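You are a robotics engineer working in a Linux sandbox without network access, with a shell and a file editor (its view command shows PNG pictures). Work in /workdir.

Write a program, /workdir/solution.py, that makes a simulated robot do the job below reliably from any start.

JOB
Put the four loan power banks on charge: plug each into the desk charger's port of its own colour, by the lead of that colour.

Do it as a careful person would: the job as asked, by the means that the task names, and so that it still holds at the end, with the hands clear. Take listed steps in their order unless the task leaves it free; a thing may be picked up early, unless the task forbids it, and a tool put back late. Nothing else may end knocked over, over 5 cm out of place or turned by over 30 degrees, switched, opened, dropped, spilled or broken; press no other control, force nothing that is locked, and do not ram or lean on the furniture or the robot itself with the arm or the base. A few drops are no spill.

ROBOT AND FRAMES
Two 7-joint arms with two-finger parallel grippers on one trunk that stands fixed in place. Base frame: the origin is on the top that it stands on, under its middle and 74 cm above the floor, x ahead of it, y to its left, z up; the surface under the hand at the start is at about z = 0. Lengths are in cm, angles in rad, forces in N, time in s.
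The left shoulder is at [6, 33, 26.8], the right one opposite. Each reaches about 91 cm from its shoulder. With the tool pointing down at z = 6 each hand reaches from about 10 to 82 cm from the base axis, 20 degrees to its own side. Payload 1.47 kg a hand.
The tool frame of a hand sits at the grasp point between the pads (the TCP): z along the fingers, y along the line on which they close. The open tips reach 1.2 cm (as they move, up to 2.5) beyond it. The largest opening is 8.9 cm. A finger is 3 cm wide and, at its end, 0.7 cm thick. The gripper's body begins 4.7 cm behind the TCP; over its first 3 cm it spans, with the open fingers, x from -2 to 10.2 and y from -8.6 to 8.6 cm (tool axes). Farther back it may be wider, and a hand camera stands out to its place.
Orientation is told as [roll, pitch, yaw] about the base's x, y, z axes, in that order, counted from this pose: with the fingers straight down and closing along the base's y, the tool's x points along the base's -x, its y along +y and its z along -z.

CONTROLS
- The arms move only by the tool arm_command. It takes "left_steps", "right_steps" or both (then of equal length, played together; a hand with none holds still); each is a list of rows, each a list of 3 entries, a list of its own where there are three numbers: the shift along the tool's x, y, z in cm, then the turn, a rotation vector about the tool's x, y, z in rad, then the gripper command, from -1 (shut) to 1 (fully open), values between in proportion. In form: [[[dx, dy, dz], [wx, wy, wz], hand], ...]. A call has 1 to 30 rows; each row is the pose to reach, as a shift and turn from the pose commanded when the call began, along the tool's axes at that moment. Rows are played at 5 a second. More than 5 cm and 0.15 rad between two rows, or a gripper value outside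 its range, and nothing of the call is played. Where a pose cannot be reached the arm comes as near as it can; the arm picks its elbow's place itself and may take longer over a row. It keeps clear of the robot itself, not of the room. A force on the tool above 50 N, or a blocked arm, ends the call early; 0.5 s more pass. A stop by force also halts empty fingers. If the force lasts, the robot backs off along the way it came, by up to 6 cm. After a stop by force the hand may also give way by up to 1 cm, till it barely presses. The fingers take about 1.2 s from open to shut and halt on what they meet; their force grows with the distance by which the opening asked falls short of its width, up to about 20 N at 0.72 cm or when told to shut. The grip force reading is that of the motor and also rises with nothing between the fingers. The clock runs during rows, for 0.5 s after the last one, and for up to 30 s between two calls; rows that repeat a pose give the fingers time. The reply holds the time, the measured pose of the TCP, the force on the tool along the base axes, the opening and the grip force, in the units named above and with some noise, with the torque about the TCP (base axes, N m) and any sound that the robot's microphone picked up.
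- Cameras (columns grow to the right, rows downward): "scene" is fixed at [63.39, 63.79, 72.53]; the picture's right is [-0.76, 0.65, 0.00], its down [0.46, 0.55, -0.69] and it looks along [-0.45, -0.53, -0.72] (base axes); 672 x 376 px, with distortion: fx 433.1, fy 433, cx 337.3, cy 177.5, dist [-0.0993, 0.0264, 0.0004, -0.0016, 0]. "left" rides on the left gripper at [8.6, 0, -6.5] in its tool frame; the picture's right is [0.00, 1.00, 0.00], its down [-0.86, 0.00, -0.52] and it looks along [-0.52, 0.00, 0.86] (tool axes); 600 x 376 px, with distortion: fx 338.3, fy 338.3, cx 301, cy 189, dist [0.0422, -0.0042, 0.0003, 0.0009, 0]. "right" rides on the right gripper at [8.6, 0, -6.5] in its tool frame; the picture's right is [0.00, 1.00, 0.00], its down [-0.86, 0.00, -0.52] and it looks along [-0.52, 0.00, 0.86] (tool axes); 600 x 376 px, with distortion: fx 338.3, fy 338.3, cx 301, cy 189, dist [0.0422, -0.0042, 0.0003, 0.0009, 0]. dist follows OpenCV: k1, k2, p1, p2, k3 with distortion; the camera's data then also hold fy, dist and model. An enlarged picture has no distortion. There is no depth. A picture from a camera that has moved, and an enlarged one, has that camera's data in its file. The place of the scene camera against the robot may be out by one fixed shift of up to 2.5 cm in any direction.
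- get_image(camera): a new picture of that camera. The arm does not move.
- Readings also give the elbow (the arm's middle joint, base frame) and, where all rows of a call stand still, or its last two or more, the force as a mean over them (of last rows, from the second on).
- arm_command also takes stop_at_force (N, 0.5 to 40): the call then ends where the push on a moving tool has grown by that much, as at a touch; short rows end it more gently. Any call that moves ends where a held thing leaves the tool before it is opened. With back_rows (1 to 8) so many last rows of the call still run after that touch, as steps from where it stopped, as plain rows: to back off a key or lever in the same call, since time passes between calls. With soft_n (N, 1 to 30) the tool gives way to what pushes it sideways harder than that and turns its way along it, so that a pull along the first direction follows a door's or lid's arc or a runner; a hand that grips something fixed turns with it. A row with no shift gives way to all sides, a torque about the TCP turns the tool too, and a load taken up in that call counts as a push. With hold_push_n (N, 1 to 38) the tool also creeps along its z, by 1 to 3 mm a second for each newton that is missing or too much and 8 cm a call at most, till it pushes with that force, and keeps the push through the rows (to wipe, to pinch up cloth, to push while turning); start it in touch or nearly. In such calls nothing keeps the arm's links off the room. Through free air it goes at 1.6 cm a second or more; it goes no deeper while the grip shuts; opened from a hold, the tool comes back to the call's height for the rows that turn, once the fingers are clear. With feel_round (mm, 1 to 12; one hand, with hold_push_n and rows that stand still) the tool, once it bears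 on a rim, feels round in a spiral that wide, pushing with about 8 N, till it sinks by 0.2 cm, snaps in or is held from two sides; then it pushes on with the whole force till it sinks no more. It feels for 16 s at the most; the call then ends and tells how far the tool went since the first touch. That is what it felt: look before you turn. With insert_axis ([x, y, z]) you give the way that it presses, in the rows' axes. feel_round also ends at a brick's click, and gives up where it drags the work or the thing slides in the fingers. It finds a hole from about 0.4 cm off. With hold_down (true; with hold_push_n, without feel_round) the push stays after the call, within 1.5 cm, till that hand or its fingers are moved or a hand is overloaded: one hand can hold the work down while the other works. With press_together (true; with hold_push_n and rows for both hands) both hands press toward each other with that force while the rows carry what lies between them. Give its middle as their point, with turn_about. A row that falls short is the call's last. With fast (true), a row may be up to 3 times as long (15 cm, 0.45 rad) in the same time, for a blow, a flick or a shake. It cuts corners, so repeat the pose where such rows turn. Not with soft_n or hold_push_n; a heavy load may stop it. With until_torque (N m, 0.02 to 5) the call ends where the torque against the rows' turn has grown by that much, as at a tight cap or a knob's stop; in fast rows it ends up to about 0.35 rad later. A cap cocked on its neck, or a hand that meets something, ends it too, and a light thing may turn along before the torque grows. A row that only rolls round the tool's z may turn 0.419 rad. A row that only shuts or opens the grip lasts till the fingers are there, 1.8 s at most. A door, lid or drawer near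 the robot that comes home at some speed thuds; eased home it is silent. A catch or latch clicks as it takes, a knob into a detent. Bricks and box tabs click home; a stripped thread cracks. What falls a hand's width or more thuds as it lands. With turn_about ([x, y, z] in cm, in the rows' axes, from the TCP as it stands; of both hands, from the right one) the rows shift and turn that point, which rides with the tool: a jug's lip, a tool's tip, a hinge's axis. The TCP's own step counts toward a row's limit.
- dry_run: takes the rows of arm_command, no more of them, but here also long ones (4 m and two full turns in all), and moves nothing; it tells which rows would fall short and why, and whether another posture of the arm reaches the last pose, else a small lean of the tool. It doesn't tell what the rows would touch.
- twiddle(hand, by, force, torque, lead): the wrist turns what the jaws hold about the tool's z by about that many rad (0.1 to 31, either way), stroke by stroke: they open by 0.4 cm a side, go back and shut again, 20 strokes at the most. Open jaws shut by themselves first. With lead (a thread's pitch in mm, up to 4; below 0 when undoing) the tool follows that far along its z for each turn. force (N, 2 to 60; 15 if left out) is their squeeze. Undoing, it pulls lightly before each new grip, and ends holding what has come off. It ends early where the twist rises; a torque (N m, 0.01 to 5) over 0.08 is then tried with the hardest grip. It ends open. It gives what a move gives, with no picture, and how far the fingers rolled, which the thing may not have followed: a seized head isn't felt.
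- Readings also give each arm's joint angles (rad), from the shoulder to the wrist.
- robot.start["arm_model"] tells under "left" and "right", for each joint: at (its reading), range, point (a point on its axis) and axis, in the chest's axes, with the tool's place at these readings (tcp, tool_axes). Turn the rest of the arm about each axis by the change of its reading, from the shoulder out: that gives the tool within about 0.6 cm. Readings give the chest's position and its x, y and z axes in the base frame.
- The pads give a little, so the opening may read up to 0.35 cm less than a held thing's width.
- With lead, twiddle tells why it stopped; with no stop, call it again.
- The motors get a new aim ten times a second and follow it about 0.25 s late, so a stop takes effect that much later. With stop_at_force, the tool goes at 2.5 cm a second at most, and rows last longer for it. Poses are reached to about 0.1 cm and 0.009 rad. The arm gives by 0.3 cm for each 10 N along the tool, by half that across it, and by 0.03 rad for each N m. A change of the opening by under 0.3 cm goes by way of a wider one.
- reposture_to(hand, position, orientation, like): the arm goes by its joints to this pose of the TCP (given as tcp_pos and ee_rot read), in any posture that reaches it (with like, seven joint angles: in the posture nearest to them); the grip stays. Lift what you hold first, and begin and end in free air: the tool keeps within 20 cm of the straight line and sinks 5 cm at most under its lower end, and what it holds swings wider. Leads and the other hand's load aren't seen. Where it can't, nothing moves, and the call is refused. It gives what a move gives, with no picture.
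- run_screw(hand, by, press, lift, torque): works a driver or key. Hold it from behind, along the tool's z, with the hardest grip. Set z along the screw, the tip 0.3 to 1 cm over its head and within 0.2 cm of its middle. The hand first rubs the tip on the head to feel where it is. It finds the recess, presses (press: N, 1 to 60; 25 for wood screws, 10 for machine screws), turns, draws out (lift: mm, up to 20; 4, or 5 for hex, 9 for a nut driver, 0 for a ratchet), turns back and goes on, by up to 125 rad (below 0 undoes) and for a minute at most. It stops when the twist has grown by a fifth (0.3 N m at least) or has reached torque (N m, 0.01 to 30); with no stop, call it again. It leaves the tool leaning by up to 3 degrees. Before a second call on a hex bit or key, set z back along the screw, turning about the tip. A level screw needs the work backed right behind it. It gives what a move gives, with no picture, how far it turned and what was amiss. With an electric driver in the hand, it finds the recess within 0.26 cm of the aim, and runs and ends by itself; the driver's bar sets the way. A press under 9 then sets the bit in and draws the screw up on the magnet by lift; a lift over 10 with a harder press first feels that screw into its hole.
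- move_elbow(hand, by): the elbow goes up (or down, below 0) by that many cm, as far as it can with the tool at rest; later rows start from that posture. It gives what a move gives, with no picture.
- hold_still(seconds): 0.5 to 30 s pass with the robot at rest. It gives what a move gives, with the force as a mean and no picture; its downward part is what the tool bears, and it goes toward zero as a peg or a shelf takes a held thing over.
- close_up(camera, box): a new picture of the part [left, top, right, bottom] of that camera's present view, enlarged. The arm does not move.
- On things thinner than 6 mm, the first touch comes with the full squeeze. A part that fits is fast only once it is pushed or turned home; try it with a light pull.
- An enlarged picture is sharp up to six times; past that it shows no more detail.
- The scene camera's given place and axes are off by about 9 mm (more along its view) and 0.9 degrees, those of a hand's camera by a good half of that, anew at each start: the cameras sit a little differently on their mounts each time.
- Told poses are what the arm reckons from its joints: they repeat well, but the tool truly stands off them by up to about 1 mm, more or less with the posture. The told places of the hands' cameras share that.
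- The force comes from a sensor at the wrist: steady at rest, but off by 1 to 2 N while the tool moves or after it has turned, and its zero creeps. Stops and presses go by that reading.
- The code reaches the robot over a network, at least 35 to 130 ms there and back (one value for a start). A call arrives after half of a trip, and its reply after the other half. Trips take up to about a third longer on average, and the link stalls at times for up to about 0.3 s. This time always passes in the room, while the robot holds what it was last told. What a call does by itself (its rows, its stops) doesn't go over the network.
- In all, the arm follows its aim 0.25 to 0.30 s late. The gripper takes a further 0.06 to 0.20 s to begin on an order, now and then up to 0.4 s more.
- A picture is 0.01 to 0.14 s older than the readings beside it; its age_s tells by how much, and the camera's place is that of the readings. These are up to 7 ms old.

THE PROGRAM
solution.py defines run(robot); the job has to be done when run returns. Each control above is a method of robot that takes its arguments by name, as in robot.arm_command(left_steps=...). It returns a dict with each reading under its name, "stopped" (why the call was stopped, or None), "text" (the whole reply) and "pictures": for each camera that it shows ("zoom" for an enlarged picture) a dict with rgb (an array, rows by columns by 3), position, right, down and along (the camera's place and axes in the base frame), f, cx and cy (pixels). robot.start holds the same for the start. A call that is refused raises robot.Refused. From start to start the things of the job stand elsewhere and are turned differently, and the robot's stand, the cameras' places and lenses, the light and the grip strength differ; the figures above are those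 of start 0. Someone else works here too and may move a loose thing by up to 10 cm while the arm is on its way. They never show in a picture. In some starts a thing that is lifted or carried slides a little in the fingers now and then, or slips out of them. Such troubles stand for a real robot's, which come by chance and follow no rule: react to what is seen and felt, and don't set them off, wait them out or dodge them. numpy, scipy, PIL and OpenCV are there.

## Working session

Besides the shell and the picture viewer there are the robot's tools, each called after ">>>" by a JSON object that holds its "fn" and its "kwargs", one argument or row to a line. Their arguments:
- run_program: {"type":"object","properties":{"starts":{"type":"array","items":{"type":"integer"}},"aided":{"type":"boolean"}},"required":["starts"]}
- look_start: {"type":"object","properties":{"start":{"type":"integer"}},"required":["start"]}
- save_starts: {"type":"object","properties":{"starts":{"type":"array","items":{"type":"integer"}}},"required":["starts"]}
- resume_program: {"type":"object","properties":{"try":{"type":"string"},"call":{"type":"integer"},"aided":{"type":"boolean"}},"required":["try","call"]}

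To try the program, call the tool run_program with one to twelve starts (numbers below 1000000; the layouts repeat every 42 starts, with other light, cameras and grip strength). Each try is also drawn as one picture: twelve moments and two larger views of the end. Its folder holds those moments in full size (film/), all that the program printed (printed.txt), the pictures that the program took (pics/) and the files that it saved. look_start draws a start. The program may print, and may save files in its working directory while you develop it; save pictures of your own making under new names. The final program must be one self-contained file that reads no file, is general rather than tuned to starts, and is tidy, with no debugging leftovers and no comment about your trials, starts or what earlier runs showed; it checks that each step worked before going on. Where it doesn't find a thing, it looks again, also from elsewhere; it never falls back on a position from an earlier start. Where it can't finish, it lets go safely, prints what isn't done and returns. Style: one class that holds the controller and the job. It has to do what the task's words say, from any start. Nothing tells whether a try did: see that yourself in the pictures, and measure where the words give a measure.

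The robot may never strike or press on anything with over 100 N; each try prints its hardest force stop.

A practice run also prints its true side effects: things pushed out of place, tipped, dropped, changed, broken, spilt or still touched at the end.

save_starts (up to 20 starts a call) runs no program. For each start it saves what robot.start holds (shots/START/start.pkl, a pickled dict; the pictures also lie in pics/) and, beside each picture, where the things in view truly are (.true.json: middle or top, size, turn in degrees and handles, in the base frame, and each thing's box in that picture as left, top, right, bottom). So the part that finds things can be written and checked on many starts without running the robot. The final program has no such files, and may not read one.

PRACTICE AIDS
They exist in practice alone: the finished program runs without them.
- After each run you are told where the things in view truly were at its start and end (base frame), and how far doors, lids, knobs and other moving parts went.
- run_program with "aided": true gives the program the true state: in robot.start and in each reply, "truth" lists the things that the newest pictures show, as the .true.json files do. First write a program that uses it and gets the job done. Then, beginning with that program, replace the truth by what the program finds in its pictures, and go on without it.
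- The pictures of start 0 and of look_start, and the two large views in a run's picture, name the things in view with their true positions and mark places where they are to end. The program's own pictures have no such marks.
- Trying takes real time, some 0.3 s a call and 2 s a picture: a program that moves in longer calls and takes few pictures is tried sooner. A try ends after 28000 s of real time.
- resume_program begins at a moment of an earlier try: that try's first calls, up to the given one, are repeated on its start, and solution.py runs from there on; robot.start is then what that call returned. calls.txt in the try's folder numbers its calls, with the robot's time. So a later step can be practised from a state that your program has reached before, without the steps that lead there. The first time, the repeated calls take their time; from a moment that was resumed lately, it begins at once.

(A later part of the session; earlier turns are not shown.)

View /workdir/v/t.png

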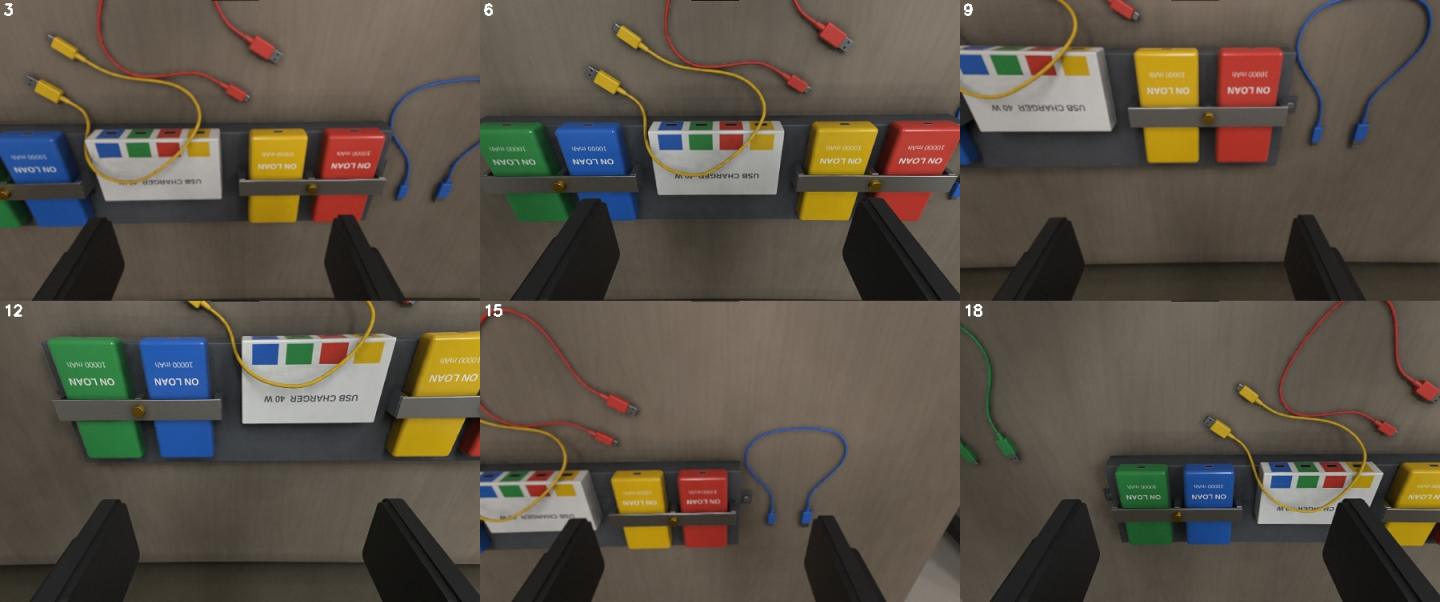

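```bash
cd /workdir && wc -l src/*.py && cat src/a_vision.py
```

```text
  511 src/a_vision.py
  724 src/b_job.py
 1235 total
"""Put four power banks on charge, each by the lead and charger port of its colour.

The printed patches of the charger locate the rack and calibrate the hand
cameras. Each plug is then found on the desk, gripped by its sides, measured in
the fingers and pushed into its port until it snaps. Lengths are in cm.
"""
from collections import Counter
from functools import partial
from itertools import product
from types import SimpleNamespace

import cv2
import numpy as np
from scipy import ndimage
from scipy.optimize import least_squares
from scipy.spatial import cKDTree
from scipy.spatial.transform import Rotation

SIDE = {"left": 1, "right": -1}
OTHER = {"left": "right", "right": "left"}

# Log ratios (red to green, blue to green) of white, and of each colour against it.
WHITE = (0.02, -0.04)
HUES = {"red": (1.0, -0.13), "yellow": (0.2, -1.45), "green": (-0.76, -0.54), "blue": (-0.56, 0.58)}

# Half sizes of a plug's body, the length of its metal shell, and the half
# sizes of the dark mouth of the port that takes it.
PLUGS = {
    "wide": SimpleNamespace(half=np.array([1.3, 0.8, 0.45]), shell=1.2, mouth=(0.66, 0.28)),
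    "small": SimpleNamespace(half=np.array([1.2, 0.65, 0.4]), shell=0.7, mouth=(0.478, 0.18)),
}
MATE = {"wide": "small", "small": "wide"}
ROUNDING = 0.2
SLEEVE_RADIUS = 0.28
LEAD_SPAN = 30.0        # how far apart a lead's plugs get without a pull on the cord
RIM = 0.08
CORNERS = np.array(list(product((-1, 1), repeat=3)))

# The rack, in a frame at the middle of the charger's row of ports, x inward.
PORT_HEIGHT = 4.2
CHARGER_PORTS = (np.arange(4) - 1.5) * 3.4
BANK_PORTS = (-23.5, -14.5, 14.5, 23.5)
PATCH_HALF_WIDTH = 1.3
TOP_PATCH_X = (0.395, 2.385)
TOP_PATCH_Z = 1.613
FRONT_PATCH_X = 0.04
FRONT_PATCH_TOP = 1.28
RACK_PLAN = ((0.0, 16.0), (-29.4, 29.4))
PAINTED_BOX = ((-0.15, 16.0), (-27.5, 27.5), (-1.35, 1.75))
# Front, half width and top of the charger, the row of banks, the base and the clamps.
RACK_BLOCKS = ((0.0, 7.6, 1.6), (0.0, 27.3, 1.2), (0.5, 29.4, -1.2), (6.0, 28.8, 1.9))

# The hand, in a frame at the TCP: x away from its camera, z up the fingers.
TO_TOOL = np.diag([-1.0, 1.0, -1.0])
CAMERA_PLACE = np.array([-8.6, 0.0, 6.5])
CAMERA_AXIS = np.array([0.517, 0.0, -0.856])
FINGER_REACH = 2.53
FINGER_HALF_WIDTH = 1.6
# Heights above the fingertips, and how thick a finger with its linkage is there.
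FINGER_PROFILE = ((0.0, 1.0, 4.5, 5.3, 5.8, 7.1), (0.75, 1.4, 1.4, 2.15, 2.85, 5.2))
FULL_OPENING = 8.89
GRIP_PLAY = 1.1         # the fingers come down this much wider than a plug
GRIP_DEPTH = 2.2        # a held plug's axis lies this far below the TCP
OVERHANG = 0.45         # and its body juts out of the fingers by this much
# Grips, as shifts along a plug: the one for plugging in, then by its nose, its rear, its sleeve.
GRIP_SHIFTS = (0.0, 2.2, -1.25, -2.4)

REACH = (19.0, 68.0)    # of an upright hand at desk level, from its shoulder
ELBOW_HELP = 0.5        # rad by which the elbow may extend the wrist's range
ARM_GIVE = 0.07         # cm of extra travel for each newton that a push is to reach
SWING_HEIGHT = 16.0
HOVER_HEIGHT = 11.0
CARRY_HEIGHT = 8.8
STANDOFF = 2.3          # from plug tip to port while the grip is measured
ATTEMPTS = 10           # at one lead in a row
ROUNDS = 1
# Sideways and upward offsets at which a port is tried, in turn.
PROBES = ((0, 0.07), (0, 0.07), (0, 0.3), (0, -0.15), (0.13, 0.1), (-0.13, 0.1))


def turn(angles):
    """Rotation matrix of [roll, pitch, yaw]."""
    return Rotation.from_euler("xyz", angles).as_matrix()


def placed(pose, points):
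    """Points given in the frame of a pose [x, y, z, roll, pitch, yaw], in the base frame."""
    return np.asarray(points, float) @ turn(pose[3:]).T + pose[:3]


def within(pose, points):
    """Points given in the base frame, in the frame of a pose."""
    return (np.asarray(points, float) - pose[:3]) @ turn(pose[3:])


def wrapped(angle):
    return (angle + np.pi) % (2 * np.pi) - np.pi


def unit(vectors):
    return vectors / np.linalg.norm(vectors, axis=-1, keepdims=True)


# ---------------------------------------------------------------- cameras

def make_view(picture, mount, white):
    """A picture with its camera model, corrected for mount error and colour cast."""
    left, _, right = np.linalg.svd([picture["right"], picture["down"], picture["along"]])
    rgb = np.asarray(picture["rgb"], np.float32)
    view = SimpleNamespace(
        rgb=rgb, size=np.array(rgb.shape[1::-1]),
        chroma=chroma(cv2.GaussianBlur(rgb, (0, 0), 0.8)) - np.float32(white),
        told_origin=np.array(picture["position"], float), told_axes=left @ right,
        focal=np.array([picture["f"], picture.get("fy", picture["f"])], float),
        centre=np.array([picture["cx"], picture["cy"]], float),
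        dist=np.array(picture.get("dist", np.zeros(5)), float))
    return remount(view, mount)


def remount(view, mount):
    """Apply a mount error: a shift and a rotation vector in the camera's axes."""
    view.origin = view.told_origin + mount[:3] @ view.told_axes
    view.axes = Rotation.from_rotvec(mount[3:]).as_matrix() @ view.told_axes
    return view


def project(view, points):
    seen = (np.asarray(points, float) - view.origin) @ view.axes.T
    depth = np.maximum(seen[..., 2], 0.5)
    x, y = seen[..., 0] / depth, seen[..., 1] / depth
    k1, k2, p1, p2, k3 = view.dist
    r = np.minimum(x * x + y * y, 2.0)
    gain = 1 + r * (k1 + r * (k2 + r * k3))
    bent = np.stack([x * gain + 2 * p1 * x * y + p2 * (r + 2 * x * x),
                     y * gain + 2 * p2 * x * y + p1 * (r + 2 * y * y)], -1)
    return bent * view.focal + view.centre


def on_level(view, pixels, height):
    """Where the rays through the pixels meet a level plane."""
    (fx, fy), (cx, cy) = view.focal, view.centre
    matrix = np.array([[fx, 0, cx], [0, fy, cy], [0, 0, 1]])
    flat = cv2.undistortPoints(np.array(pixels, float).reshape(-1, 1, 2), matrix, view.dist)[:, 0]
    rays = np.c_[flat, np.ones(len(flat))] @ view.axes
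    return view.origin + rays * ((height - view.origin[2]) / np.minimum(rays[:, 2:], -0.05))


def scale_at(view, point):
    """Pixels per cm at a point."""
    return view.focal[0] / max((point - view.origin) @ view.axes[2], 1.0)


def in_picture(view, pixels, margin=2):
    return ((pixels > margin) & (pixels < view.size - 1 - margin)).all(-1)


def sample(image, pixels):
    pixels = np.asarray(pixels, np.float32)
    grid = pixels.reshape(len(pixels), -1, 2)
    values = cv2.remap(image, grid, None, cv2.INTER_LINEAR, borderMode=cv2.BORDER_REPLICATE)
    return values.reshape(pixels.shape[:-1] + image.shape[2:])


def chroma(rgb):
    logs = np.log(rgb + 8)
    return logs[..., ::2] - logs[..., 1:2]


def tint(view, colour):
    """Per pixel, about 1 on the colour and 0 or less on anything else."""
    a, b = HUES[colour]
    u, v = view.chroma[..., 0], view.chroma[..., 1]
    return (u * a + v * b - np.abs(u * b - v * a)) / (a * a + b * b)


def colour_mask(view, colour, level=0.38):
    return (tint(view, colour) > level).astype(np.uint8)


def colour_at(view, points):
    """The colour that the picture shows at these points, or None."""
    pixels = project(view, points)
    if not in_picture(view, pixels).all():
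        return None
    strength = {colour: np.median(sample(tint(view, colour), pixels)) for colour in HUES}
    best = max(strength, key=strength.get)
    return best if strength[best] > 0.25 else None


def blank_out(mask, view, points):
    """Clear the part of a mask that the convex hull of some points covers."""
    pixels = project(view, points[(points - view.origin) @ view.axes[2] > 1])
    if len(pixels):
        cv2.fillConvexPoly(mask, cv2.convexHull(np.round(pixels).astype(np.int32)), 0)


# ---------------------------------------------------------------- the rack

def top_patches():
    return np.array([(np.mean(TOP_PATCH_X), y, TOP_PATCH_Z) for y in CHARGER_PORTS])


def find_charger(view):
    """Rough rack pose and port colours from the row of patches on the charger, or None."""
    spots = []
    for colour in HUES:
        count, labels, stats, centres = cv2.connectedComponentsWithStats(colour_mask(view, colour))
        found = []
        for index in np.flatnonzero(stats[1:, 4] >= 20) + 1:
            rows, columns = np.nonzero(labels == index)
            hull = cv2.convexHull(np.c_[columns, rows])[:, 0]
            outline = on_level(view, hull, PORT_HEIGHT + TOP_PATCH_Z)
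            middle, sides, _ = cv2.minAreaRect(outline[:, :2].astype(np.float32))
            solid = stats[index, 4] > 0.95 * cv2.contourArea(hull)
            if solid and 1.5 < min(sides) < 2.7 and 2.0 < max(sides) < 3.3:
                found.append(middle)
        spots.append(found)
    for row in map(np.array, product(*spots)):
        order = np.argsort(row[:, 1])
        across = row[order[-1]] - row[order[0]]
        pose = np.array([0, 0, PORT_HEIGHT, 0, 0, np.arctan2(-across[0], across[1])])
        misfit = row[order] - placed(pose, top_patches())[:, :2]
        pose[:2] = misfit.mean(0)
        if np.abs(misfit - pose[:2]).max() < 0.5:
            return pose, [list(HUES)[index] for index in order]
    return None


def patch_centres(view, rack, colours):
    """Pairs of a top patch's middle (rack frame) and its pixel."""
    pairs = []
    for colour, patch in zip(colours, top_patches()):
        point = placed(rack, patch)
        scale = scale_at(view, point)
        count, labels, stats, centres = cv2.connectedComponentsWithStats(colour_mask(view, colour))
        away = np.linalg.norm(centres - project(view, point), axis=1) / scale
        for index in np.argsort(away):
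            if index and away[index] < 2.5 and stats[index, 4] > scale ** 2:
                if ndimage.binary_fill_holes(labels == index).sum() < 1.03 * stats[index, 4]:
                    pairs.append((patch, centres[index]))
                    break
    return pairs


def charger_edges():
    """Points on the borders of the charger's patches and the borders' directions."""
    near, far = TOP_PATCH_X
    lines = []
    for y in CHARGER_PORTS:
        sides = (y - PATCH_HALF_WIDTH, y + PATCH_HALF_WIDTH)
        for x, z in ((near, TOP_PATCH_Z), (far, TOP_PATCH_Z), (FRONT_PATCH_X, FRONT_PATCH_TOP)):
            lines.append([(x, side, z) for side in sides])
        for side in sides:
            lines.append([(near, side, TOP_PATCH_Z), (far, side, TOP_PATCH_Z)])
            lines.append([(FRONT_PATCH_X, side, -0.8), (FRONT_PATCH_X, side, FRONT_PATCH_TOP)])
    start, end = np.array(lines).transpose(1, 0, 2)
    shares = np.linspace(0.15, 0.85, 5)
    points = np.concatenate([start + share * (end - start) for share in shares])
    return points, np.tile(unit(end - start), (len(shares), 1))


def find_edges(view, points, directions, reach):
    """The strongest edge across each model edge: pixels, normals and which are valid."""
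    pixels = project(view, points)
    along = unit(project(view, points + 0.01 * directions) - pixels)
    normals = along[:, ::-1] * [1, -1]
    offsets = np.arange(-reach - 2, reach + 2.01, 0.25)
    scan = pixels[:, None] + offsets[:, None] * normals[:, None]
    profile = np.mean([sample(view.rgb, scan + k * along[:, None]) for k in (-1, 0, 1)], axis=0)
    slope = np.linalg.norm(ndimage.gaussian_filter1d(profile, 3, axis=1, order=1), axis=2)
    peak = slope[:, 8:-8].argmax(1) + 8
    before, top, after = (slope[np.arange(len(peak)), peak + k] for k in (-1, 0, 1))
    fine = 0.5 * (before - after) / np.minimum(before - 2 * top + after, -1e-6)
    shift = offsets[peak] + 0.25 * np.clip(fine, -1, 1)
    valid = (top > 1.5) & (top >= before) & (top >= after) & in_picture(view, pixels, reach + 3)
    return pixels + shift[:, None] * normals, normals, valid


def fit_charger(views, rack, colours):
    """Mount error of a camera and pose of the rack from several views, or None."""
    def pose_of(x):
        return np.r_[x[6:9], 0, 0, x[9]]

    def priors(x):
        return np.r_[x[:3] / 1.0, x[3:6] / 0.02, (x[8] - PORT_HEIGHT) / 0.1]

    def centre_errors(x):
        return np.concatenate([project(remount(view, x[:6]), placed(pose_of(x), patch)) - pixel
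                               for view, patch, pixel in centres] + [priors(x)])

    def edge_points(x, index):
        return placed(pose_of(x), points) + x[10 + 3 * index:13 + 3 * index]

    def edge_errors(x):
        errors = []
        for index, (view, (pixels, normals, valid)) in enumerate(zip(views, found)):
            offsets = project(remount(view, x[:6]), edge_points(x, index)) - pixels
            errors.append((offsets * normals).sum(1)[valid])
        return np.concatenate(errors + [0.3 * priors(x), x[10:] / 0.07])

    centres = [(view, *pair) for view in views for pair in patch_centres(view, rack, colours)]
    if len(centres) < 12:
        return None
    x = least_squares(centre_errors, np.r_[np.zeros(6), rack[:3], rack[5]], loss="soft_l1", f_scale=2).x
    # Each view gets a small shift of its own, for the arm's error in that posture.
    x = np.r_[x, np.zeros(3 * len(views))]
    points, directions = charger_edges()
    for reach in (4, 2):
        found = [find_edges(remount(view, x[:6]), edge_points(x, index),
                            directions @ turn(pose_of(x)[3:]).T, reach)
                 for index, view in enumerate(views)]
        fit = least_squares(edge_errors, x, loss="soft_l1", f_scale=0.4, x_scale="jac", max_nfev=20)
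        x = fit.x
    if np.median(np.abs(fit.fun)) > 0.35 or len(fit.fun) < 0.6 * len(points) * len(views):
        return None
    return x[:6], pose_of(x)


def find_port(view, port, kind, reach):
    """Refine a port's pose within its face by the grey rim round its mouth, or None."""
    cell = 0.01
    mouth = np.array(PLUGS[kind].mouth)

    def grid(margin):
        counts = np.round((mouth + margin) / cell).astype(int)
        return np.meshgrid(*(np.arange(-n, n + 1) * cell for n in counts), indexing="ij")

    y, z = grid(2.5 * RIM)
    outside = np.maximum(np.abs(y) - mouth[0], np.abs(z) - mouth[1])
    template = cv2.GaussianBlur(np.float32((outside > 0) & (outside <= RIM)), (0, 0), 1.5)
    y, z = grid(2.5 * RIM + reach)
    face = sample(view.rgb, project(view, placed(port, np.stack([0 * y, y, z], -1))))
    grey = cv2.GaussianBlur(face, (0, 0), 1.0).min(2)
    ridges = cv2.morphologyEx(grey, cv2.MORPH_TOPHAT, np.ones((17, 17), np.uint8))
    match = cv2.matchTemplate(np.sqrt(ridges + 2), template, cv2.TM_CCOEFF_NORMED)
    best = np.array(np.unravel_index(match.argmax(), match.shape))
    shift = (best - (np.array(match.shape) - 1) / 2) * cell
    note("port match", match.max(), shift)  #DBG
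    if match.max() < 0.4 or np.abs(shift).max() > reach - cell:
        return None
    return np.r_[placed(port, [0, *shift]), port[3:]]


# ---------------------------------------------------------------- plugs

def distance_field(mask):
    """Pixels to the border of a mask, negative inside."""
    inside = cv2.distanceTransform(mask, cv2.DIST_L2, 5)
    outside = cv2.distanceTransform(1 - mask, cv2.DIST_L2, 5)
    field = np.clip(np.where(mask > 0, 0.5 - inside, outside - 0.5), -500, 500)
    return cv2.GaussianBlur(field.astype(np.float32), (0, 0), 1.0)


def plug_outline(view, pose, kind):
    """Points (plug frame) on the outline that a plug's body and sleeve show to a camera."""
    half = PLUGS[kind].half
    eye = within(pose, view.origin)
    core = CORNERS * (half - ROUNDING)
    ring = core[cv2.convexHull(np.float32(project(view, placed(pose, core))), returnPoints=False)[:, 0]]
    edges = np.roll(ring, -1, 0) - ring
    normals = unit(np.cross(ring - eye, edges))
    normals *= np.sign((normals * ring).sum(1))[:, None]
    body = [ring + ROUNDING * unit(normals + np.roll(normals, 1, 0))]
    for corner, edge, normal in zip(ring, edges, normals):
        count = int(np.linalg.norm(np.cross(edge, unit(eye))) / 0.25) + 1
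        body.append(corner + np.outer((np.arange(count) + 0.5) / count, edge) + ROUNDING * normal)
    body = np.concatenate(body)

    axis = np.outer(-half[0] - np.arange(0, 1.3, 0.15), [1, 0, 0])
    miss = np.linalg.norm(np.cross(unit(body - eye)[:, None], axis - eye), axis=2).min(1)
    flank = SLEEVE_RADIUS * unit(np.cross([1, 0, 0], eye))
    sleeve = np.concatenate([axis[1:7] + flank, axis[1:7] - flank])
    beyond_body = ((sleeve[:, None] - ring) * normals).sum(2).max(1) > ROUNDING + 0.1
    return np.concatenate([body[miss > SLEEVE_RADIUS + 0.12], sleeve[beyond_body]])


def outline_errors(view, field, pose, outline):
    """How far, in cm, each outline point lies from the border of the plug's colour."""
    pixels = project(view, placed(pose, outline))
    errors = ndimage.map_coordinates(field, pixels.T[::-1], float, order=1, mode="nearest")
    return errors / scale_at(view, pose[:3])


def fit_outline(sights, kind, pose_of, start, spread):
    """Fit the parameters of pose_of to (view, field) pairs; gives them and the mean misfit.

    spread tells how far each parameter is expected to lie from its start.
    """
    def misfits(x):
        pose = pose_of(x)
        return np.concatenate([outline_errors(view, field, pose, outline)
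                               for (view, field), outline in zip(sights, outlines)])

    def errors(x):
        scaled = misfits(x) / tolerance
        return np.r_[np.sign(scaled) * np.sqrt(np.log1p(scaled ** 2)), (x - start) / spread]

    x = start = np.array(start, float)
    for tolerance in (0.1, 0.03):
        outlines = [plug_outline(view, pose_of(x), kind) for view, _ in sights]
        x = least_squares(errors, x, max_nfev=25, ftol=1e-3).x
    return x, np.minimum(np.abs(misfits(x)), 0.15).mean()


def lying_height(kind, roll):
    half = PLUGS[kind].half
    return half[1] * abs(np.sin(roll)) + half[2] * abs(np.cos(roll))


def desk_map(view, mask, low, high, cell, height):
    """A mask as seen from straight above, and the place of each of its cells."""
    x, y = np.meshgrid(*(np.arange(a, b, cell) for a, b in zip(low, high)), indexing="ij")
    places = np.stack([x, y, np.full_like(x, height)], -1)
    pixels = project(view, places)
    return ((sample(np.float32(mask), pixels) > 0.5) & in_picture(view, pixels)).astype(np.uint8), places


def thick_spots(top, places, cell):
    """Places where a lead is thicker than its cord, the thickest first."""
    depth = cv2.GaussianBlur(cv2.distanceTransform(top, cv2.DIST_L2, 5) * cell, (0, 0), 0.35 / cell)
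    spots = []
    while depth.max() > 0.15 and len(spots) < 6:
        spot = places[np.unravel_index(depth.argmax(), depth.shape)]
        depth[np.linalg.norm(places - spot, axis=2) < 1.8] = 0
        spots.append(spot)
    return spots


def recognise_plug(view, mask, spot, kinds):
    """The kind and pose of lying plug that best explain the colour round a spot."""
    cell = 0.08
    top, places = desk_map(view, mask, spot[:2] - 3.6, spot[:2] + 3.6, cell, 0.5)
    count = int(2.6 / cell)
    x, y = np.mgrid[-count:count + 1, -count:count + 1] * cell
    matches = []
    for yaw in np.arange(-np.pi, np.pi, np.pi / 18):
        ahead, aside = x * np.cos(yaw) + y * np.sin(yaw), np.abs(y * np.cos(yaw) - x * np.sin(yaw))
        shape = (np.abs(ahead) < 1.25) & (aside < 0.7) | (ahead < 0) & (aside < SLEEVE_RADIUS)
        template = np.where(shape, 1, -0.6) * ((ahead > -2.4) & (ahead < 2.0) & (aside < 1.2))
        match = cv2.matchTemplate(np.float32(top), np.float32(template), cv2.TM_CCORR)
        row, column = np.unravel_index(match.argmax(), match.shape)
        matches.append((match.max(), *places[row + count, column + count, :2], yaw))
    best = max(matches)
    rival = max(match for match in matches if abs(wrapped(match[3] - best[3])) > 0.8)

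    sights = [(view, distance_field(mask))]
    plugs = []
    for match, kind, roll in product((best, rival), kinds, (0, np.pi / 2)):
        def pose_of(x):
            return np.array([x[0], x[1], lying_height(kind, roll), roll, 0, x[2]])
        x, misfit = fit_outline(sights, kind, pose_of, match[1:], np.ones(3))
        plugs.append(SimpleNamespace(kind=kind, pose=pose_of(x), misfit=misfit, eye=view.origin))
    note("recognise", [(p.kind[0], int(p.pose[3]), round(float(p.misfit), 3)) for p in plugs])  #DBG
    return min(plugs, key=lambda plug: plug.misfit)



def fit_hold(view, hand_pose, colour, kind, expected, felt=False):
    """Place (hand frame) and pitch of a held plug from its front and rear edges, or None.

    One camera cannot tell how far away the plug is: that is kept as expected or,
    if the plug's forward place was felt, follows from it.
    """
    cell = 0.01
    half = PLUGS[kind].half
    eye = within(hand_pose, view.origin)
    ray = unit((expected[:3] - eye) * [1, 0, 1])
    across = np.cross(ray, [0, 1, 0])
    forward, sideways = np.arange(-2.2, 2.2, cell), np.arange(-1.2, 1.2, cell)
    plane = expected[:3] * [1, 0, 1] + forward[:, None, None] * across + sideways[:, None] * [0, 1, 0]
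    image = np.clip(sample(tint(view, colour), project(view, placed(hand_pose, plane))), 0, 1)

    def borders(places, rising, falling, least, most):
        rise, fall = (np.convolve(profile, np.repeat([1, 0, -1], [6, 1, 6]) / 6, "valid")
                      for profile in (rising, -falling))
        places = places[6:-6]
        span = places - places[:, None]
        strength = np.outer(rise.clip(0), fall.clip(0)) * ((span > least) & (span < most))
        return places[list(np.unravel_index(strength.argmax(), strength.shape))], strength.max()

    shoulders = image[:, np.abs(np.abs(sideways) - half[1] + 0.17) < 0.04].mean(1)
    ends, strength = borders(forward, shoulders, image[:, np.abs(sideways) < 0.35].mean(1),
                             half[0], 2.2 * half[0])
    sleeve = image[np.abs(forward - ends[0] + 0.15) < 0.1].mean(0)
    flanks, _ = borders(sideways, sleeve, sleeve, 1.4 * SLEEVE_RADIUS, 2.6 * SLEEVE_RADIUS)
    note("edges", ends, flanks, strength)  #DBG
    if strength < 0.08:
        return None

    def hold_of(x):
        place = expected[:3] + x[0] * (np.array([0, 0, 1]) if felt else across)
        return np.array([place[0], np.clip(flanks.mean(), -0.08, 0.08), place[2], x[1]])

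    def errors(x):
        corner = turn([0, x[1], 0]) @ ((half - ROUNDING) * [1, 0, 1]) + ROUNDING * across
        sight = hold_of(x)[:3] + [-corner, corner] - eye
        return sight @ across / (sight @ ray) * ((expected[:3] - eye) @ ray) - ends

    return hold_of(least_squares(errors, np.zeros(2)).x)


def bare_shell(view, port, colour, kind):
    """How much of a plug's shell shows in front of its port; infinite if the port is empty."""
    half = PLUGS[kind].half
    out = np.arange(0.15, 2 * half[0] - 0.15, 0.05)
    pixels = project(view, placed(port, [[(-x, y, half[2]) for y in (-0.15, 0, 0.15)] for x in out]))
    shows = {name: np.median(sample(tint(view, name), pixels), axis=1) > 0.25 for name in HUES}
    covered = np.any(list(shows.values()), axis=0)
    if not shows[colour].any() or covered[out > PLUGS[kind].shell].mean() < 0.7:
        return np.inf
    return np.max(out[~covered & (out < PLUGS[kind].shell)], initial=0)
```

```bash
cd /workdir && sed -n 1,420p src/b_job.py
```

```text
def plug_corners(pose, kind, margin=0.0):
    """Corners of a box round a plug's body and sleeve."""
    return placed(pose, CORNERS * (PLUGS[kind].half + [0.5, 0, 0] + margin) - [0.5, 0, 0])


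def seated_pose(port, kind, gap=0.0):
    return np.r_[placed(port, [-PLUGS[kind].half[0] - gap, 0, 0]), port[3:]]


def usual_hold(kind):
    """Place (hand frame) and pitch of a plug that was gripped as intended."""
    return np.array([FINGER_HALF_WIDTH + OVERHANG - PLUGS[kind].half[0], 0, -GRIP_DEPTH, 0])


def held_pose(hand_pose, hold):
    angles = Rotation.from_matrix(turn(hand_pose[3:]) @ turn([0, hold[3], 0])).as_euler("xyz")
    return np.r_[placed(hand_pose, hold[:3]), angles]


def hand_pose_at(port, kind, hold, depth, aside=0.0, up=0.0):
    """The hand's pose that lines a held plug up with a port, its tip that deep in it."""
    shape = PLUGS[kind]
    angles = np.array([0, -hold[3], port[5]])
    middle = placed(port, [depth - shape.shell - shape.half[0], aside, up])
    return np.r_[middle - turn(angles) @ hold[:3], angles]


def grip_pose(place, kind, yaw, shift=0.0):
    """The hand's pose for gripping a plug whose body has its middle at a place."""
    pose = np.r_[place[:3] + turn([0, 0, yaw]) @ ([shift, 0, 0] - usual_hold(kind)[:3]), 0, 0, yaw]
    pose[2] = max(pose[2], FINGER_REACH + 0.09)
    return pose


def at_height(pose, height):
    return np.r_[pose[:2], height, pose[3:]]


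def on_edge(plug):
    return abs(np.sin(plug.pose[3])) > 0.7


def grip_width(plug, shift):
    if shift == min(GRIP_SHIFTS):
        return 2 * SLEEVE_RADIUS
    return 2 * PLUGS[plug.kind].half[2 if on_edge(plug) else 1]


class ChargingJob:
    """The controller and the job. A step that fails raises RuntimeError with the reason."""

    def __init__(self, robot):
        self.robot = robot
        self.reading = robot.start
        self.heard = ""
        self.shoulder = {hand: np.array(robot.start["arm_model"][hand]["point"][0][:2]) for hand in SIDE}
        self.aim = {hand: self.measured(hand) for hand in SIDE}
        self.opening = {hand: FULL_OPENING for hand in SIDE}
        self.mount = {hand: np.zeros(6) for hand in SIDE}
        self.white = {hand: WHITE for hand in SIDE}
        self.rack = None
        self.rack_seen_by = {}
        self.ports = {}         # (colour, kind): the port's place along the rack
        self.last_seen = {}     # (colour, kind): where the plug lay
        self.cords = None       # desk points that leads covered in the last overview
        self.seated = set()
        self.loose = {}         # (colour, kind): how far the plug stands out of its port
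        self.misses = Counter() # (colour, kind): failed grips since the last good one
        self.held = None        # (hand, colour, kind) while a plug is in the fingers
        self.tipping_way = 1

    # ------------------------------------------------------------ arms

    def bearing(self, hand, place):
        away = place[:2] - self.shoulder[hand]
        return np.arctan2(away[1], away[0])

    def radius(self, hand, place):
        return np.linalg.norm(place[:2] - self.shoulder[hand])

    def measured(self, hand):
        """The hand's pose, its yaw counted on through full turns as the wrist is wound."""
        pose = np.r_[self.reading[f"{hand}_tcp_pos"], self.reading[f"{hand}_ee_rot"]]
        wound = self.bearing(hand, pose) + SIDE[hand] * (self.reading[f"{hand}_joint angles"][6] + np.pi)
        pose[5] = wound + wrapped(pose[5] - wound)
        return pose

    def wrist_room(self, hand, pose):
        """How far the wrist is from the end of its range; below 0 the elbow has to help."""
        wound = SIDE[hand] * (pose[5] - self.bearing(hand, pose))
        return min(wound, 2 * np.pi - wound)

    def strain(self, hand, pose):
        """How awkward an upright pose is for an arm; infinite where it is out of reach."""
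        radius, room = self.radius(hand, pose), self.wrist_room(hand, pose)
        if not REACH[0] < radius < REACH[1] or room < -ELBOW_HELP:
            return np.inf
        return 2 * max(0, -room) + max(0, radius - 58) / 10 + max(0, 24 - radius) / 5

    def rows(self, hand, poses):
        start, rows = self.aim[hand], []
        tool = turn(start[3:]) @ TO_TOOL
        grip = float(np.clip(2 * self.opening[hand] / FULL_OPENING - 1, -1, 1))
        for pose in poses:
            vector = Rotation.from_matrix(tool.T @ turn(pose[3:]) @ TO_TOOL).as_rotvec()
            if abs(pose[5] - start[5]) > np.pi:
                vector -= 2 * np.pi * unit(vector)
            rows.append([((pose[:3] - start[:3]) @ tool).tolist(), vector.tolist(), grip])
        return {f"{hand}_steps": rows}

    def reachable(self, hand, poses):
        return "fall short" not in self.robot.dry_run(**self.rows(hand, poses))["text"]

    def play(self, hand, poses, **options):
        """Play one call's rows and keep track of the commanded pose; True if all were reached."""
        start = self.aim[hand]
        self.reading = self.robot.arm_command(**self.rows(hand, poses), **options)
        self.heard += str(self.reading.get("heard", ""))
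        stopped, now = self.reading["stopped"], self.measured(hand)
        if not stopped and "out of reach" not in self.reading["text"]:
            self.aim[hand] = poses[-1].copy()
            return True
        if stopped and "row's line" in stopped:
            path = np.concatenate([np.linspace(a, b, 40) for a, b in zip([start] + poses, poses)])
            now = path[np.linalg.norm((path - now) * [1, 1, 1, 3, 3, 3], axis=1).argmin()]
        self.aim[hand] = now
        return False

    def move(self, hand, *waypoints, step=4.0, force=None):
        """Go through waypoints in straight lines; False if stopped, as at the given force."""
        poses = [self.aim[hand]]
        for goal in waypoints:
            change = goal - poses[-1]
            count = max(np.linalg.norm(change[:3]) / step, np.abs(change[3:]).sum() / 0.145)
            poses.extend(np.linspace(poses[-1], goal, int(np.ceil(count - 1e-6)) + 1)[1:])
        poses = poses[1:] + poses[-1:]
        options = {"stop_at_force": force} if force else {}
        return all(self.play(hand, poses[i:i + 30], **options) for i in range(0, len(poses), 30))

    def glide(self, hand, *waypoints, step=4.0, force=None):
        """A move through free air, which has to get there."""
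        if not self.move(hand, *waypoints, step=step, force=force):
            raise RuntimeError(f"the {hand} hand did not get through: "
                               f"{self.reading['stopped'] or 'out of reach'}")
        drift = self.measured(hand) - self.aim[hand]
        self.aim[hand] += drift if np.abs(drift[:3]).max() > 0.3 else 0.3 * drift

    def set_grip(self, hand, opening):
        """Open or shut the fingers in place; gives the opening that they came to."""
        self.opening[hand] = opening
        self.play(hand, [self.aim[hand]] * 2)
        return self.reading[f"{hand}_opening"]

    def route(self, hand, start, goal, via=()):
        """Waypoints to a goal that turn the wrist evenly and keep off the arm's own base."""
        corners = np.array([start[:2], *via, goal[:2]])
        along = np.r_[0, np.cumsum(np.linalg.norm(np.diff(corners, axis=0), axis=1) + 0.01)]
        wound = [pose[5] - self.bearing(hand, pose) for pose in (start, goal)]
        nearest = min(self.radius(hand, start), self.radius(hand, goal), 26)
        count = int(max(along[-1] / 12, abs(goal[5] - start[5]) / 1.2)) + 1
        waypoints = []
        for gone in np.union1d(along, np.linspace(0, along[-1], count + 1)):
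            share = gone / along[-1]
            pose = start + share * (goal - start)
            pose[:2] = [np.interp(gone, along, corners[:, axis]) for axis in (0, 1)]
            away = pose[:2] - self.shoulder[hand]
            pose[:2] += unit(away) * max(0, nearest - np.linalg.norm(away))
            pose[5] = self.bearing(hand, pose) + wound[0] + share * (wound[1] - wound[0])
            waypoints.append(pose)
        return waypoints

    def swing(self, hand, goal):
        """Take the empty hand high over the desk to a pose, the elbow as upright as it can be."""
        if self.aim[hand][2] < SWING_HEIGHT - 1:
            self.glide(hand, at_height(self.aim[hand], SWING_HEIGHT), step=2.5)
        bearing = self.bearing(hand, goal)
        wrist = np.clip(SIDE[hand] * (goal[5] - bearing) - np.pi, -3, 3)
        self.reading = self.robot.reposture_to(
            hand=hand, position=goal[:3].tolist(), orientation=wrapped(goal[3:]).tolist(),
            like=[float(-SIDE[hand] * bearing), -0.3, 0, 2.2, 0, 1.2, float(wrist)])
        self.aim[hand] = self.measured(hand)
        if self.reading["stopped"]:
            raise RuntimeError(f"the {hand} arm did not get through: {self.reading['stopped']}")

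    def park(self, hand):
        rest = np.r_[self.shoulder[hand] + [24, 11 * SIDE[hand]], 32, 0, 0, 0.7 * SIDE[hand]]
        if np.abs(self.aim[hand] - rest).max() > 0.5:
            self.swing(hand, rest)

    def travel(self, hand, goal, opening):
        """Park the other hand, then swing this one to a pose and set its fingers."""
        self.park(OTHER[hand])
        if np.abs((self.aim[hand] - goal) * [1, 1, 1, 10, 10, 10]).max() > 0.3:
            self.swing(hand, at_height(goal, max(goal[2], SWING_HEIGHT)))
        if goal[2] < SWING_HEIGHT or opening != self.opening[hand]:
            self.opening[hand] = opening
            self.glide(hand, goal)

    # ------------------------------------------------------------ looking

    def look(self, hand):
        picture = self.robot.get_image(camera=hand)["pictures"][hand]
        return make_view(picture, self.mount[hand], self.white[hand])

    def zoom(self, hand, points):
        """An enlarged picture of the part of the present view that holds these points."""
        pose = self.measured(hand)
        right, along = turn(pose[3:]) @ [0, 1, 0], turn(pose[3:]) @ CAMERA_AXIS
        view = make_view(dict(self.robot.start["pictures"][hand], position=placed(pose, CAMERA_PLACE),
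                              right=right, down=np.cross(along, right), along=along),
                         self.mount[hand], WHITE)
        pixels = project(view, points)
        half = np.clip((np.ptp(pixels, axis=0) / view.size).max(), 1 / 6, 1) * view.size / 2
        middle = np.clip((pixels.min(0) + pixels.max(0)) / 2, half, view.size - half)
        box = np.round(np.r_[middle - half, middle + half]).astype(int).tolist()
        picture = self.robot.close_up(camera=hand, box=box)["pictures"]["zoom"]
        return make_view(picture, self.mount[hand], self.white[hand])

    def face(self, hand, point, angles, distance):
        """Point the open hand's camera at a place from a distance."""
        pose = np.r_[point - turn(angles) @ (CAMERA_PLACE + distance * CAMERA_AXIS), angles]
        self.travel(hand, pose, FULL_OPENING)

    def lead_mask(self, view, colour):
        """The pixels of a lead, without the rack and the plugs that sit in it."""
        mask = colour_mask(view, colour)
        box = placed(self.rack, list(product(*(np.linspace(*span, 8) for span in PAINTED_BOX))))
        blank_out(mask, view, box)
        for key in self.seated:
            blank_out(mask, view, plug_corners(seated_pose(self.port(*key), key[1]), key[1], 0.25))
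        return mask

    # ------------------------------------------------------------ the rack

    def port(self, colour, kind, hand=None):
        rack = self.rack_seen_by.get(hand, self.rack)
        return np.r_[placed(rack, [0, self.ports[colour, kind], 0]), rack[3:]]

    def nearer_hand(self, place):
        return min(SIDE, key=lambda hand: self.radius(hand, place))

    def rack_views(self):
        """Pictures in which to look for the charger, from one place after another."""
        for hand in SIDE:
            yield make_view(self.robot.start["pictures"][hand], self.mount[hand], WHITE)
        for (x, y, z), hand in product(((37, 4, 26), (46, 12, 28), (30, 20, 28)), SIDE):
            self.travel(hand, np.array([x, y * SIDE[hand], z, 0, 0, 0.0]), FULL_OPENING)
            yield self.look(hand)

    def calibrate(self, hand, colours):
        """Measure a camera's mount error and the rack's pose on the charger's patches."""
        side, views = SIDE[hand], []
        front = placed(self.rack, list(product((-1, 3.5), (-7.8, 7.8), (-1, 2))))
        for distance in (22, 25):
            for angles in ((0, 0, 0), (-0.35, -0.1, 0.1 * side), (0, -0.45, -0.2 * side),
                           (0.35, -0.1, 0.1 * side), (0, -0.15, 0.7 * side)):
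                self.face(hand, front.mean(0), self.rack[3:] + angles, distance)
                views.append(self.zoom(hand, front))
            fit = fit_charger(views, self.rack, colours)
            if fit:
                self.mount[hand], self.rack_seen_by[hand] = fit
                gaps = placed(fit[1], (top_patches()[1:] + top_patches()[:-1]) / 2)
                self.white[hand] = np.median([chroma(sample(view.rgb, project(view, gaps)))
                                              for view in views], axis=(0, 1))
                note("calibrated", hand, *fit, self.white[hand])  #DBG
                return
        raise RuntimeError(f"the {hand} camera could not be calibrated on the charger")

    def read_banks(self, hand):
        """Read the colours of the banks on a hand's side of the charger."""
        places = [y for y in BANK_PORTS if y * SIDE[hand] > 0]
        for pitch in (0, -0.3, 0.3):
            self.face(hand, placed(self.rack, [0, 15 * SIDE[hand], 0]), self.rack[3:] + [0, pitch, 0], 26)
            view = self.look(hand)
            colours = [colour_at(view, placed(self.rack, [(1.2, y + aside, 1.2) for aside in range(-2, 3)]))
                       for y in places]
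            if None not in colours:
                self.ports.update({(colour, "small"): y for colour, y in zip(colours, places)})
                return
        raise RuntimeError("the colours of the banks could not be made out")

    def survey(self):
        """Find the rack, calibrate both cameras and see where ports and plugs are."""
        found = next(filter(None, map(find_charger, self.rack_views())), None)
        if not found:
            raise RuntimeError("the charger was not found")
        self.rack, colours = found
        self.ports.update({(colour, "wide"): y for colour, y in zip(colours, CHARGER_PORTS)})
        for hand in reversed(SIDE):
            self.calibrate(hand, colours)
            self.rack = np.mean(list(self.rack_seen_by.values()), axis=0)
            self.read_banks(hand)
            view = self.overview(hand, placed(self.rack, [-6, 20 * SIDE[hand], 0]))
            for colour in HUES:
                self.plugs_in_sight(hand, view, colour)
        if len(self.ports) < len(HUES) * len(PLUGS):
            raise RuntimeError("not every colour has a bank")

    # ------------------------------------------------------------ finding plugs

    def overview(self, hand, place):
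        """Look down on the desk from above a place and note where the leads lie."""
        yaw = SIDE[hand] * max(0, SIDE[hand] * self.bearing(hand, place))
        self.travel(hand, np.r_[place[:2], 33, 0, 0.4, yaw], 0.4)
        view = self.look(hand)
        rows, columns = np.nonzero(sum(self.lead_mask(view, colour) for colour in HUES))
        self.cords = on_level(view, np.c_[columns, rows], 0.3) if len(rows) else np.empty((0, 3))
        return view

    def plugs_in_sight(self, hand, view, colour):
        """The unplugged plugs of a lead in an overview, each made sure of in an enlarged picture."""
        cell, found = 0.12, {}
        wanted = [kind for kind in PLUGS if (colour, kind) not in self.seated]
        top, places = desk_map(view, self.lead_mask(view, colour), (4, view.origin[1] - 45),
                               (75, view.origin[1] + 45), cell, 0.5)
        for spot in thick_spots(top, places, cell):
            close = self.zoom(hand, spot + CORNERS * [3.2, 3.2, 0])
            plug = recognise_plug(close, self.lead_mask(close, colour), spot, wanted)
            note("spot", colour, spot, plug.kind, plug.pose, plug.misfit, view=close, plug=(plug.pose, plug.kind))  #DBG
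            if plug.misfit < (found[plug.kind].misfit if plug.kind in found else 0.065):
                found[plug.kind] = plug
                self.last_seen[colour, plug.kind] = plug.pose[:3]
            if sum(plug.misfit < 0.04 for plug in found.values()) == len(wanted):
                break
        return found

    def search(self, colour):
        """Find a lead's unplugged plugs, by kind, looking from one place after another."""
        key = next(key for key in self.missing() if key[0] == colour)
        expected = self.last_seen.get(key, self.port(*key))
        sides = sorted(SIDE, key=lambda hand: SIDE[hand] * (self.rack[1] - expected[1]))
        for (x, y), hand in product(((-6, 20), (-13, 7), (1, 33), (1, 7)), sides):
            view = self.overview(hand, placed(self.rack, [x, y * SIDE[hand], 0]))
            found = self.plugs_in_sight(hand, view, colour)
            if found:
                return found
        raise RuntimeError("no loose plug is in sight")

    def inspect(self, hand, colour, plug):
        """Measure a lying plug's full pose from above it and from the side."""
        above = at_height(self.aim[hand], HOVER_HEIGHT)
        beside = min((np.r_[placed(above, [0, aside, 3]), above[3:]] for aside in (-5, 5)),
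                     key=lambda pose: self.strain(hand, pose))
        sights = []
        for pose in (beside, above) if self.reachable(hand, [beside, above]) else (above,):
            self.glide(hand, pose)
            view = self.zoom(hand, plug_corners(plug.pose, plug.kind, 1.3))
            sights.append((view, distance_field(self.lead_mask(view, colour))))
        # Its cord may hold the plug above the desk, anywhere on the line of the first sighting.
        upward = np.r_[(plug.eye - plug.pose[:3]) / plug.eye[2], 0, 0, 0]
        pose, misfit = min((fit_outline(sights, plug.kind, np.array, plug.pose + rise * upward,
                                        np.array([1, 1, 0.5, 0.03 + 0.1 * rise, 0.06 + 0.2 * rise, 1]))
                            for rise in (0, 0.8, 1.8, 3.0)), key=lambda fit: fit[1])
        for view, _ in sights:  #DBG
            note("inspect", colour, plug.kind, pose, misfit, view=view, plug=(pose, plug.kind))  #DBG
        if misfit > 0.06:
            raise RuntimeError("the plug does not lie as it was seen")
        return SimpleNamespace(kind=plug.kind, pose=pose, misfit=misfit)

    # ------------------------------------------------------------ planning

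    def rack_distance(self, points):
        """Level distance from the rack of the nearest of these points."""
        local = within(self.rack, points).reshape(-1, 3)[:, :2]
        return np.linalg.norm(local - np.clip(local, *np.transpose(RACK_PLAN)), axis=1).min()

    def fits(self, pose, opening):
        """Whether the fingers keep off the rack and the plugs that sit in it."""
        rims = [np.linspace((front, side * half, top), end, 60) for front, half, top in RACK_BLOCKS
                for side in (-1, 1) for end in ((front, 0, top), (RACK_PLAN[0][1], side * half, top))]
        points = [placed(self.rack, np.concatenate(rims))]
        for colour, kind in self.seated:
            top = list(product((-1, 0, 1), (-1, 1), [1])) + [(-2, 0, 1)]
            points.append(placed(seated_pose(self.port(colour, kind), kind), top * PLUGS[kind].half))
        x, y, z = within(pose, np.concatenate(points)).T
        half_span = opening / 2 + np.interp(z + FINGER_REACH, *FINGER_PROFILE)
        return np.maximum(np.abs(x) - FINGER_HALF_WIDTH, np.abs(y) - half_span).min() > 0.2

    def trail(self, colour, kind, place):
        """The way along which a plug at a place is dragged while its mate goes to its port."""
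        toward = placed(self.port(colour, MATE[kind]), [-10, 0, -PORT_HEIGHT]) - place
        return np.linspace(place, place + unit(toward) * max(0, np.linalg.norm(toward) - LEAD_SPAN), 10)

    def drag_length(self, colour, kind, place):
        return np.linalg.norm(self.trail(colour, kind, place)[-1] - place)

    def dragged_to_rack(self, colour, kind, place):
        return self.drag_length(colour, kind, place) > 2 and self.rack_distance(self.trail(colour, kind, place)) < 7

    def direct_grips(self, colour, kind, place, yaw):
        """(cost, hand, yaw) for each way to take a plug from a place straight to its port."""
        ready = hand_pose_at(self.port(colour, kind), kind, usual_hold(kind), PLUGS[kind].shell)
        grips = []
        for hand, turns in product(SIDE, (-1, 0, 1)):
            pose = grip_pose(place, kind, wrapped(yaw) + 2 * np.pi * turns)
            swing = abs(pose[5] - ready[5])
            cost = self.strain(hand, pose) + self.strain(hand, ready) + 0.5 * swing
            if np.isfinite(cost) and swing < np.pi + 0.5:
                grips.append((cost, hand, pose[5]))
        return sorted(grips)

    def resting_place(self, hand, colour, kind, start):
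        """(cost, pose) to lay a held plug down: near, in the clear and easy to take on from."""
        clutter = cKDTree(np.r_[self.cords, [self.rack[:3]]][:, :2])
        mate_is_in = (colour, MATE[kind]) in self.seated
        mate = self.port(colour, MATE[kind]) if mate_is_in else self.last_seen.get((colour, MATE[kind]), start)
        options = []
        for x, y in product(np.arange(18, self.rack[0] - 6, 2.5), np.arange(-24, 25, 3.0)):
            place = np.array([x, start[1] + y, PLUGS[kind].half[2]])
            stretched = np.linalg.norm(place[:2] - mate[:2]) > LEAD_SPAN - 2
            if not stretched and (mate_is_in or not self.dragged_to_rack(colour, kind, place + [3, 0, 0])):
                crowding = max(0, 4.5 - clutter.query(place[:2])[0])
                options.append((0.1 * np.linalg.norm(place[:2] - start[:2]) + crowding, place))
        best = (np.inf, start)
        for cost, place in sorted(options, key=lambda option: option[0]):
            for swing in np.arange(-2.8, 2.9, 0.4) if cost < best[0] else ():
                pose = grip_pose(place, kind, start[5] + swing)
                total = cost + 0.6 * abs(swing) + self.strain(hand, pose)
                for spring in (-0.3, 0.3):
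```

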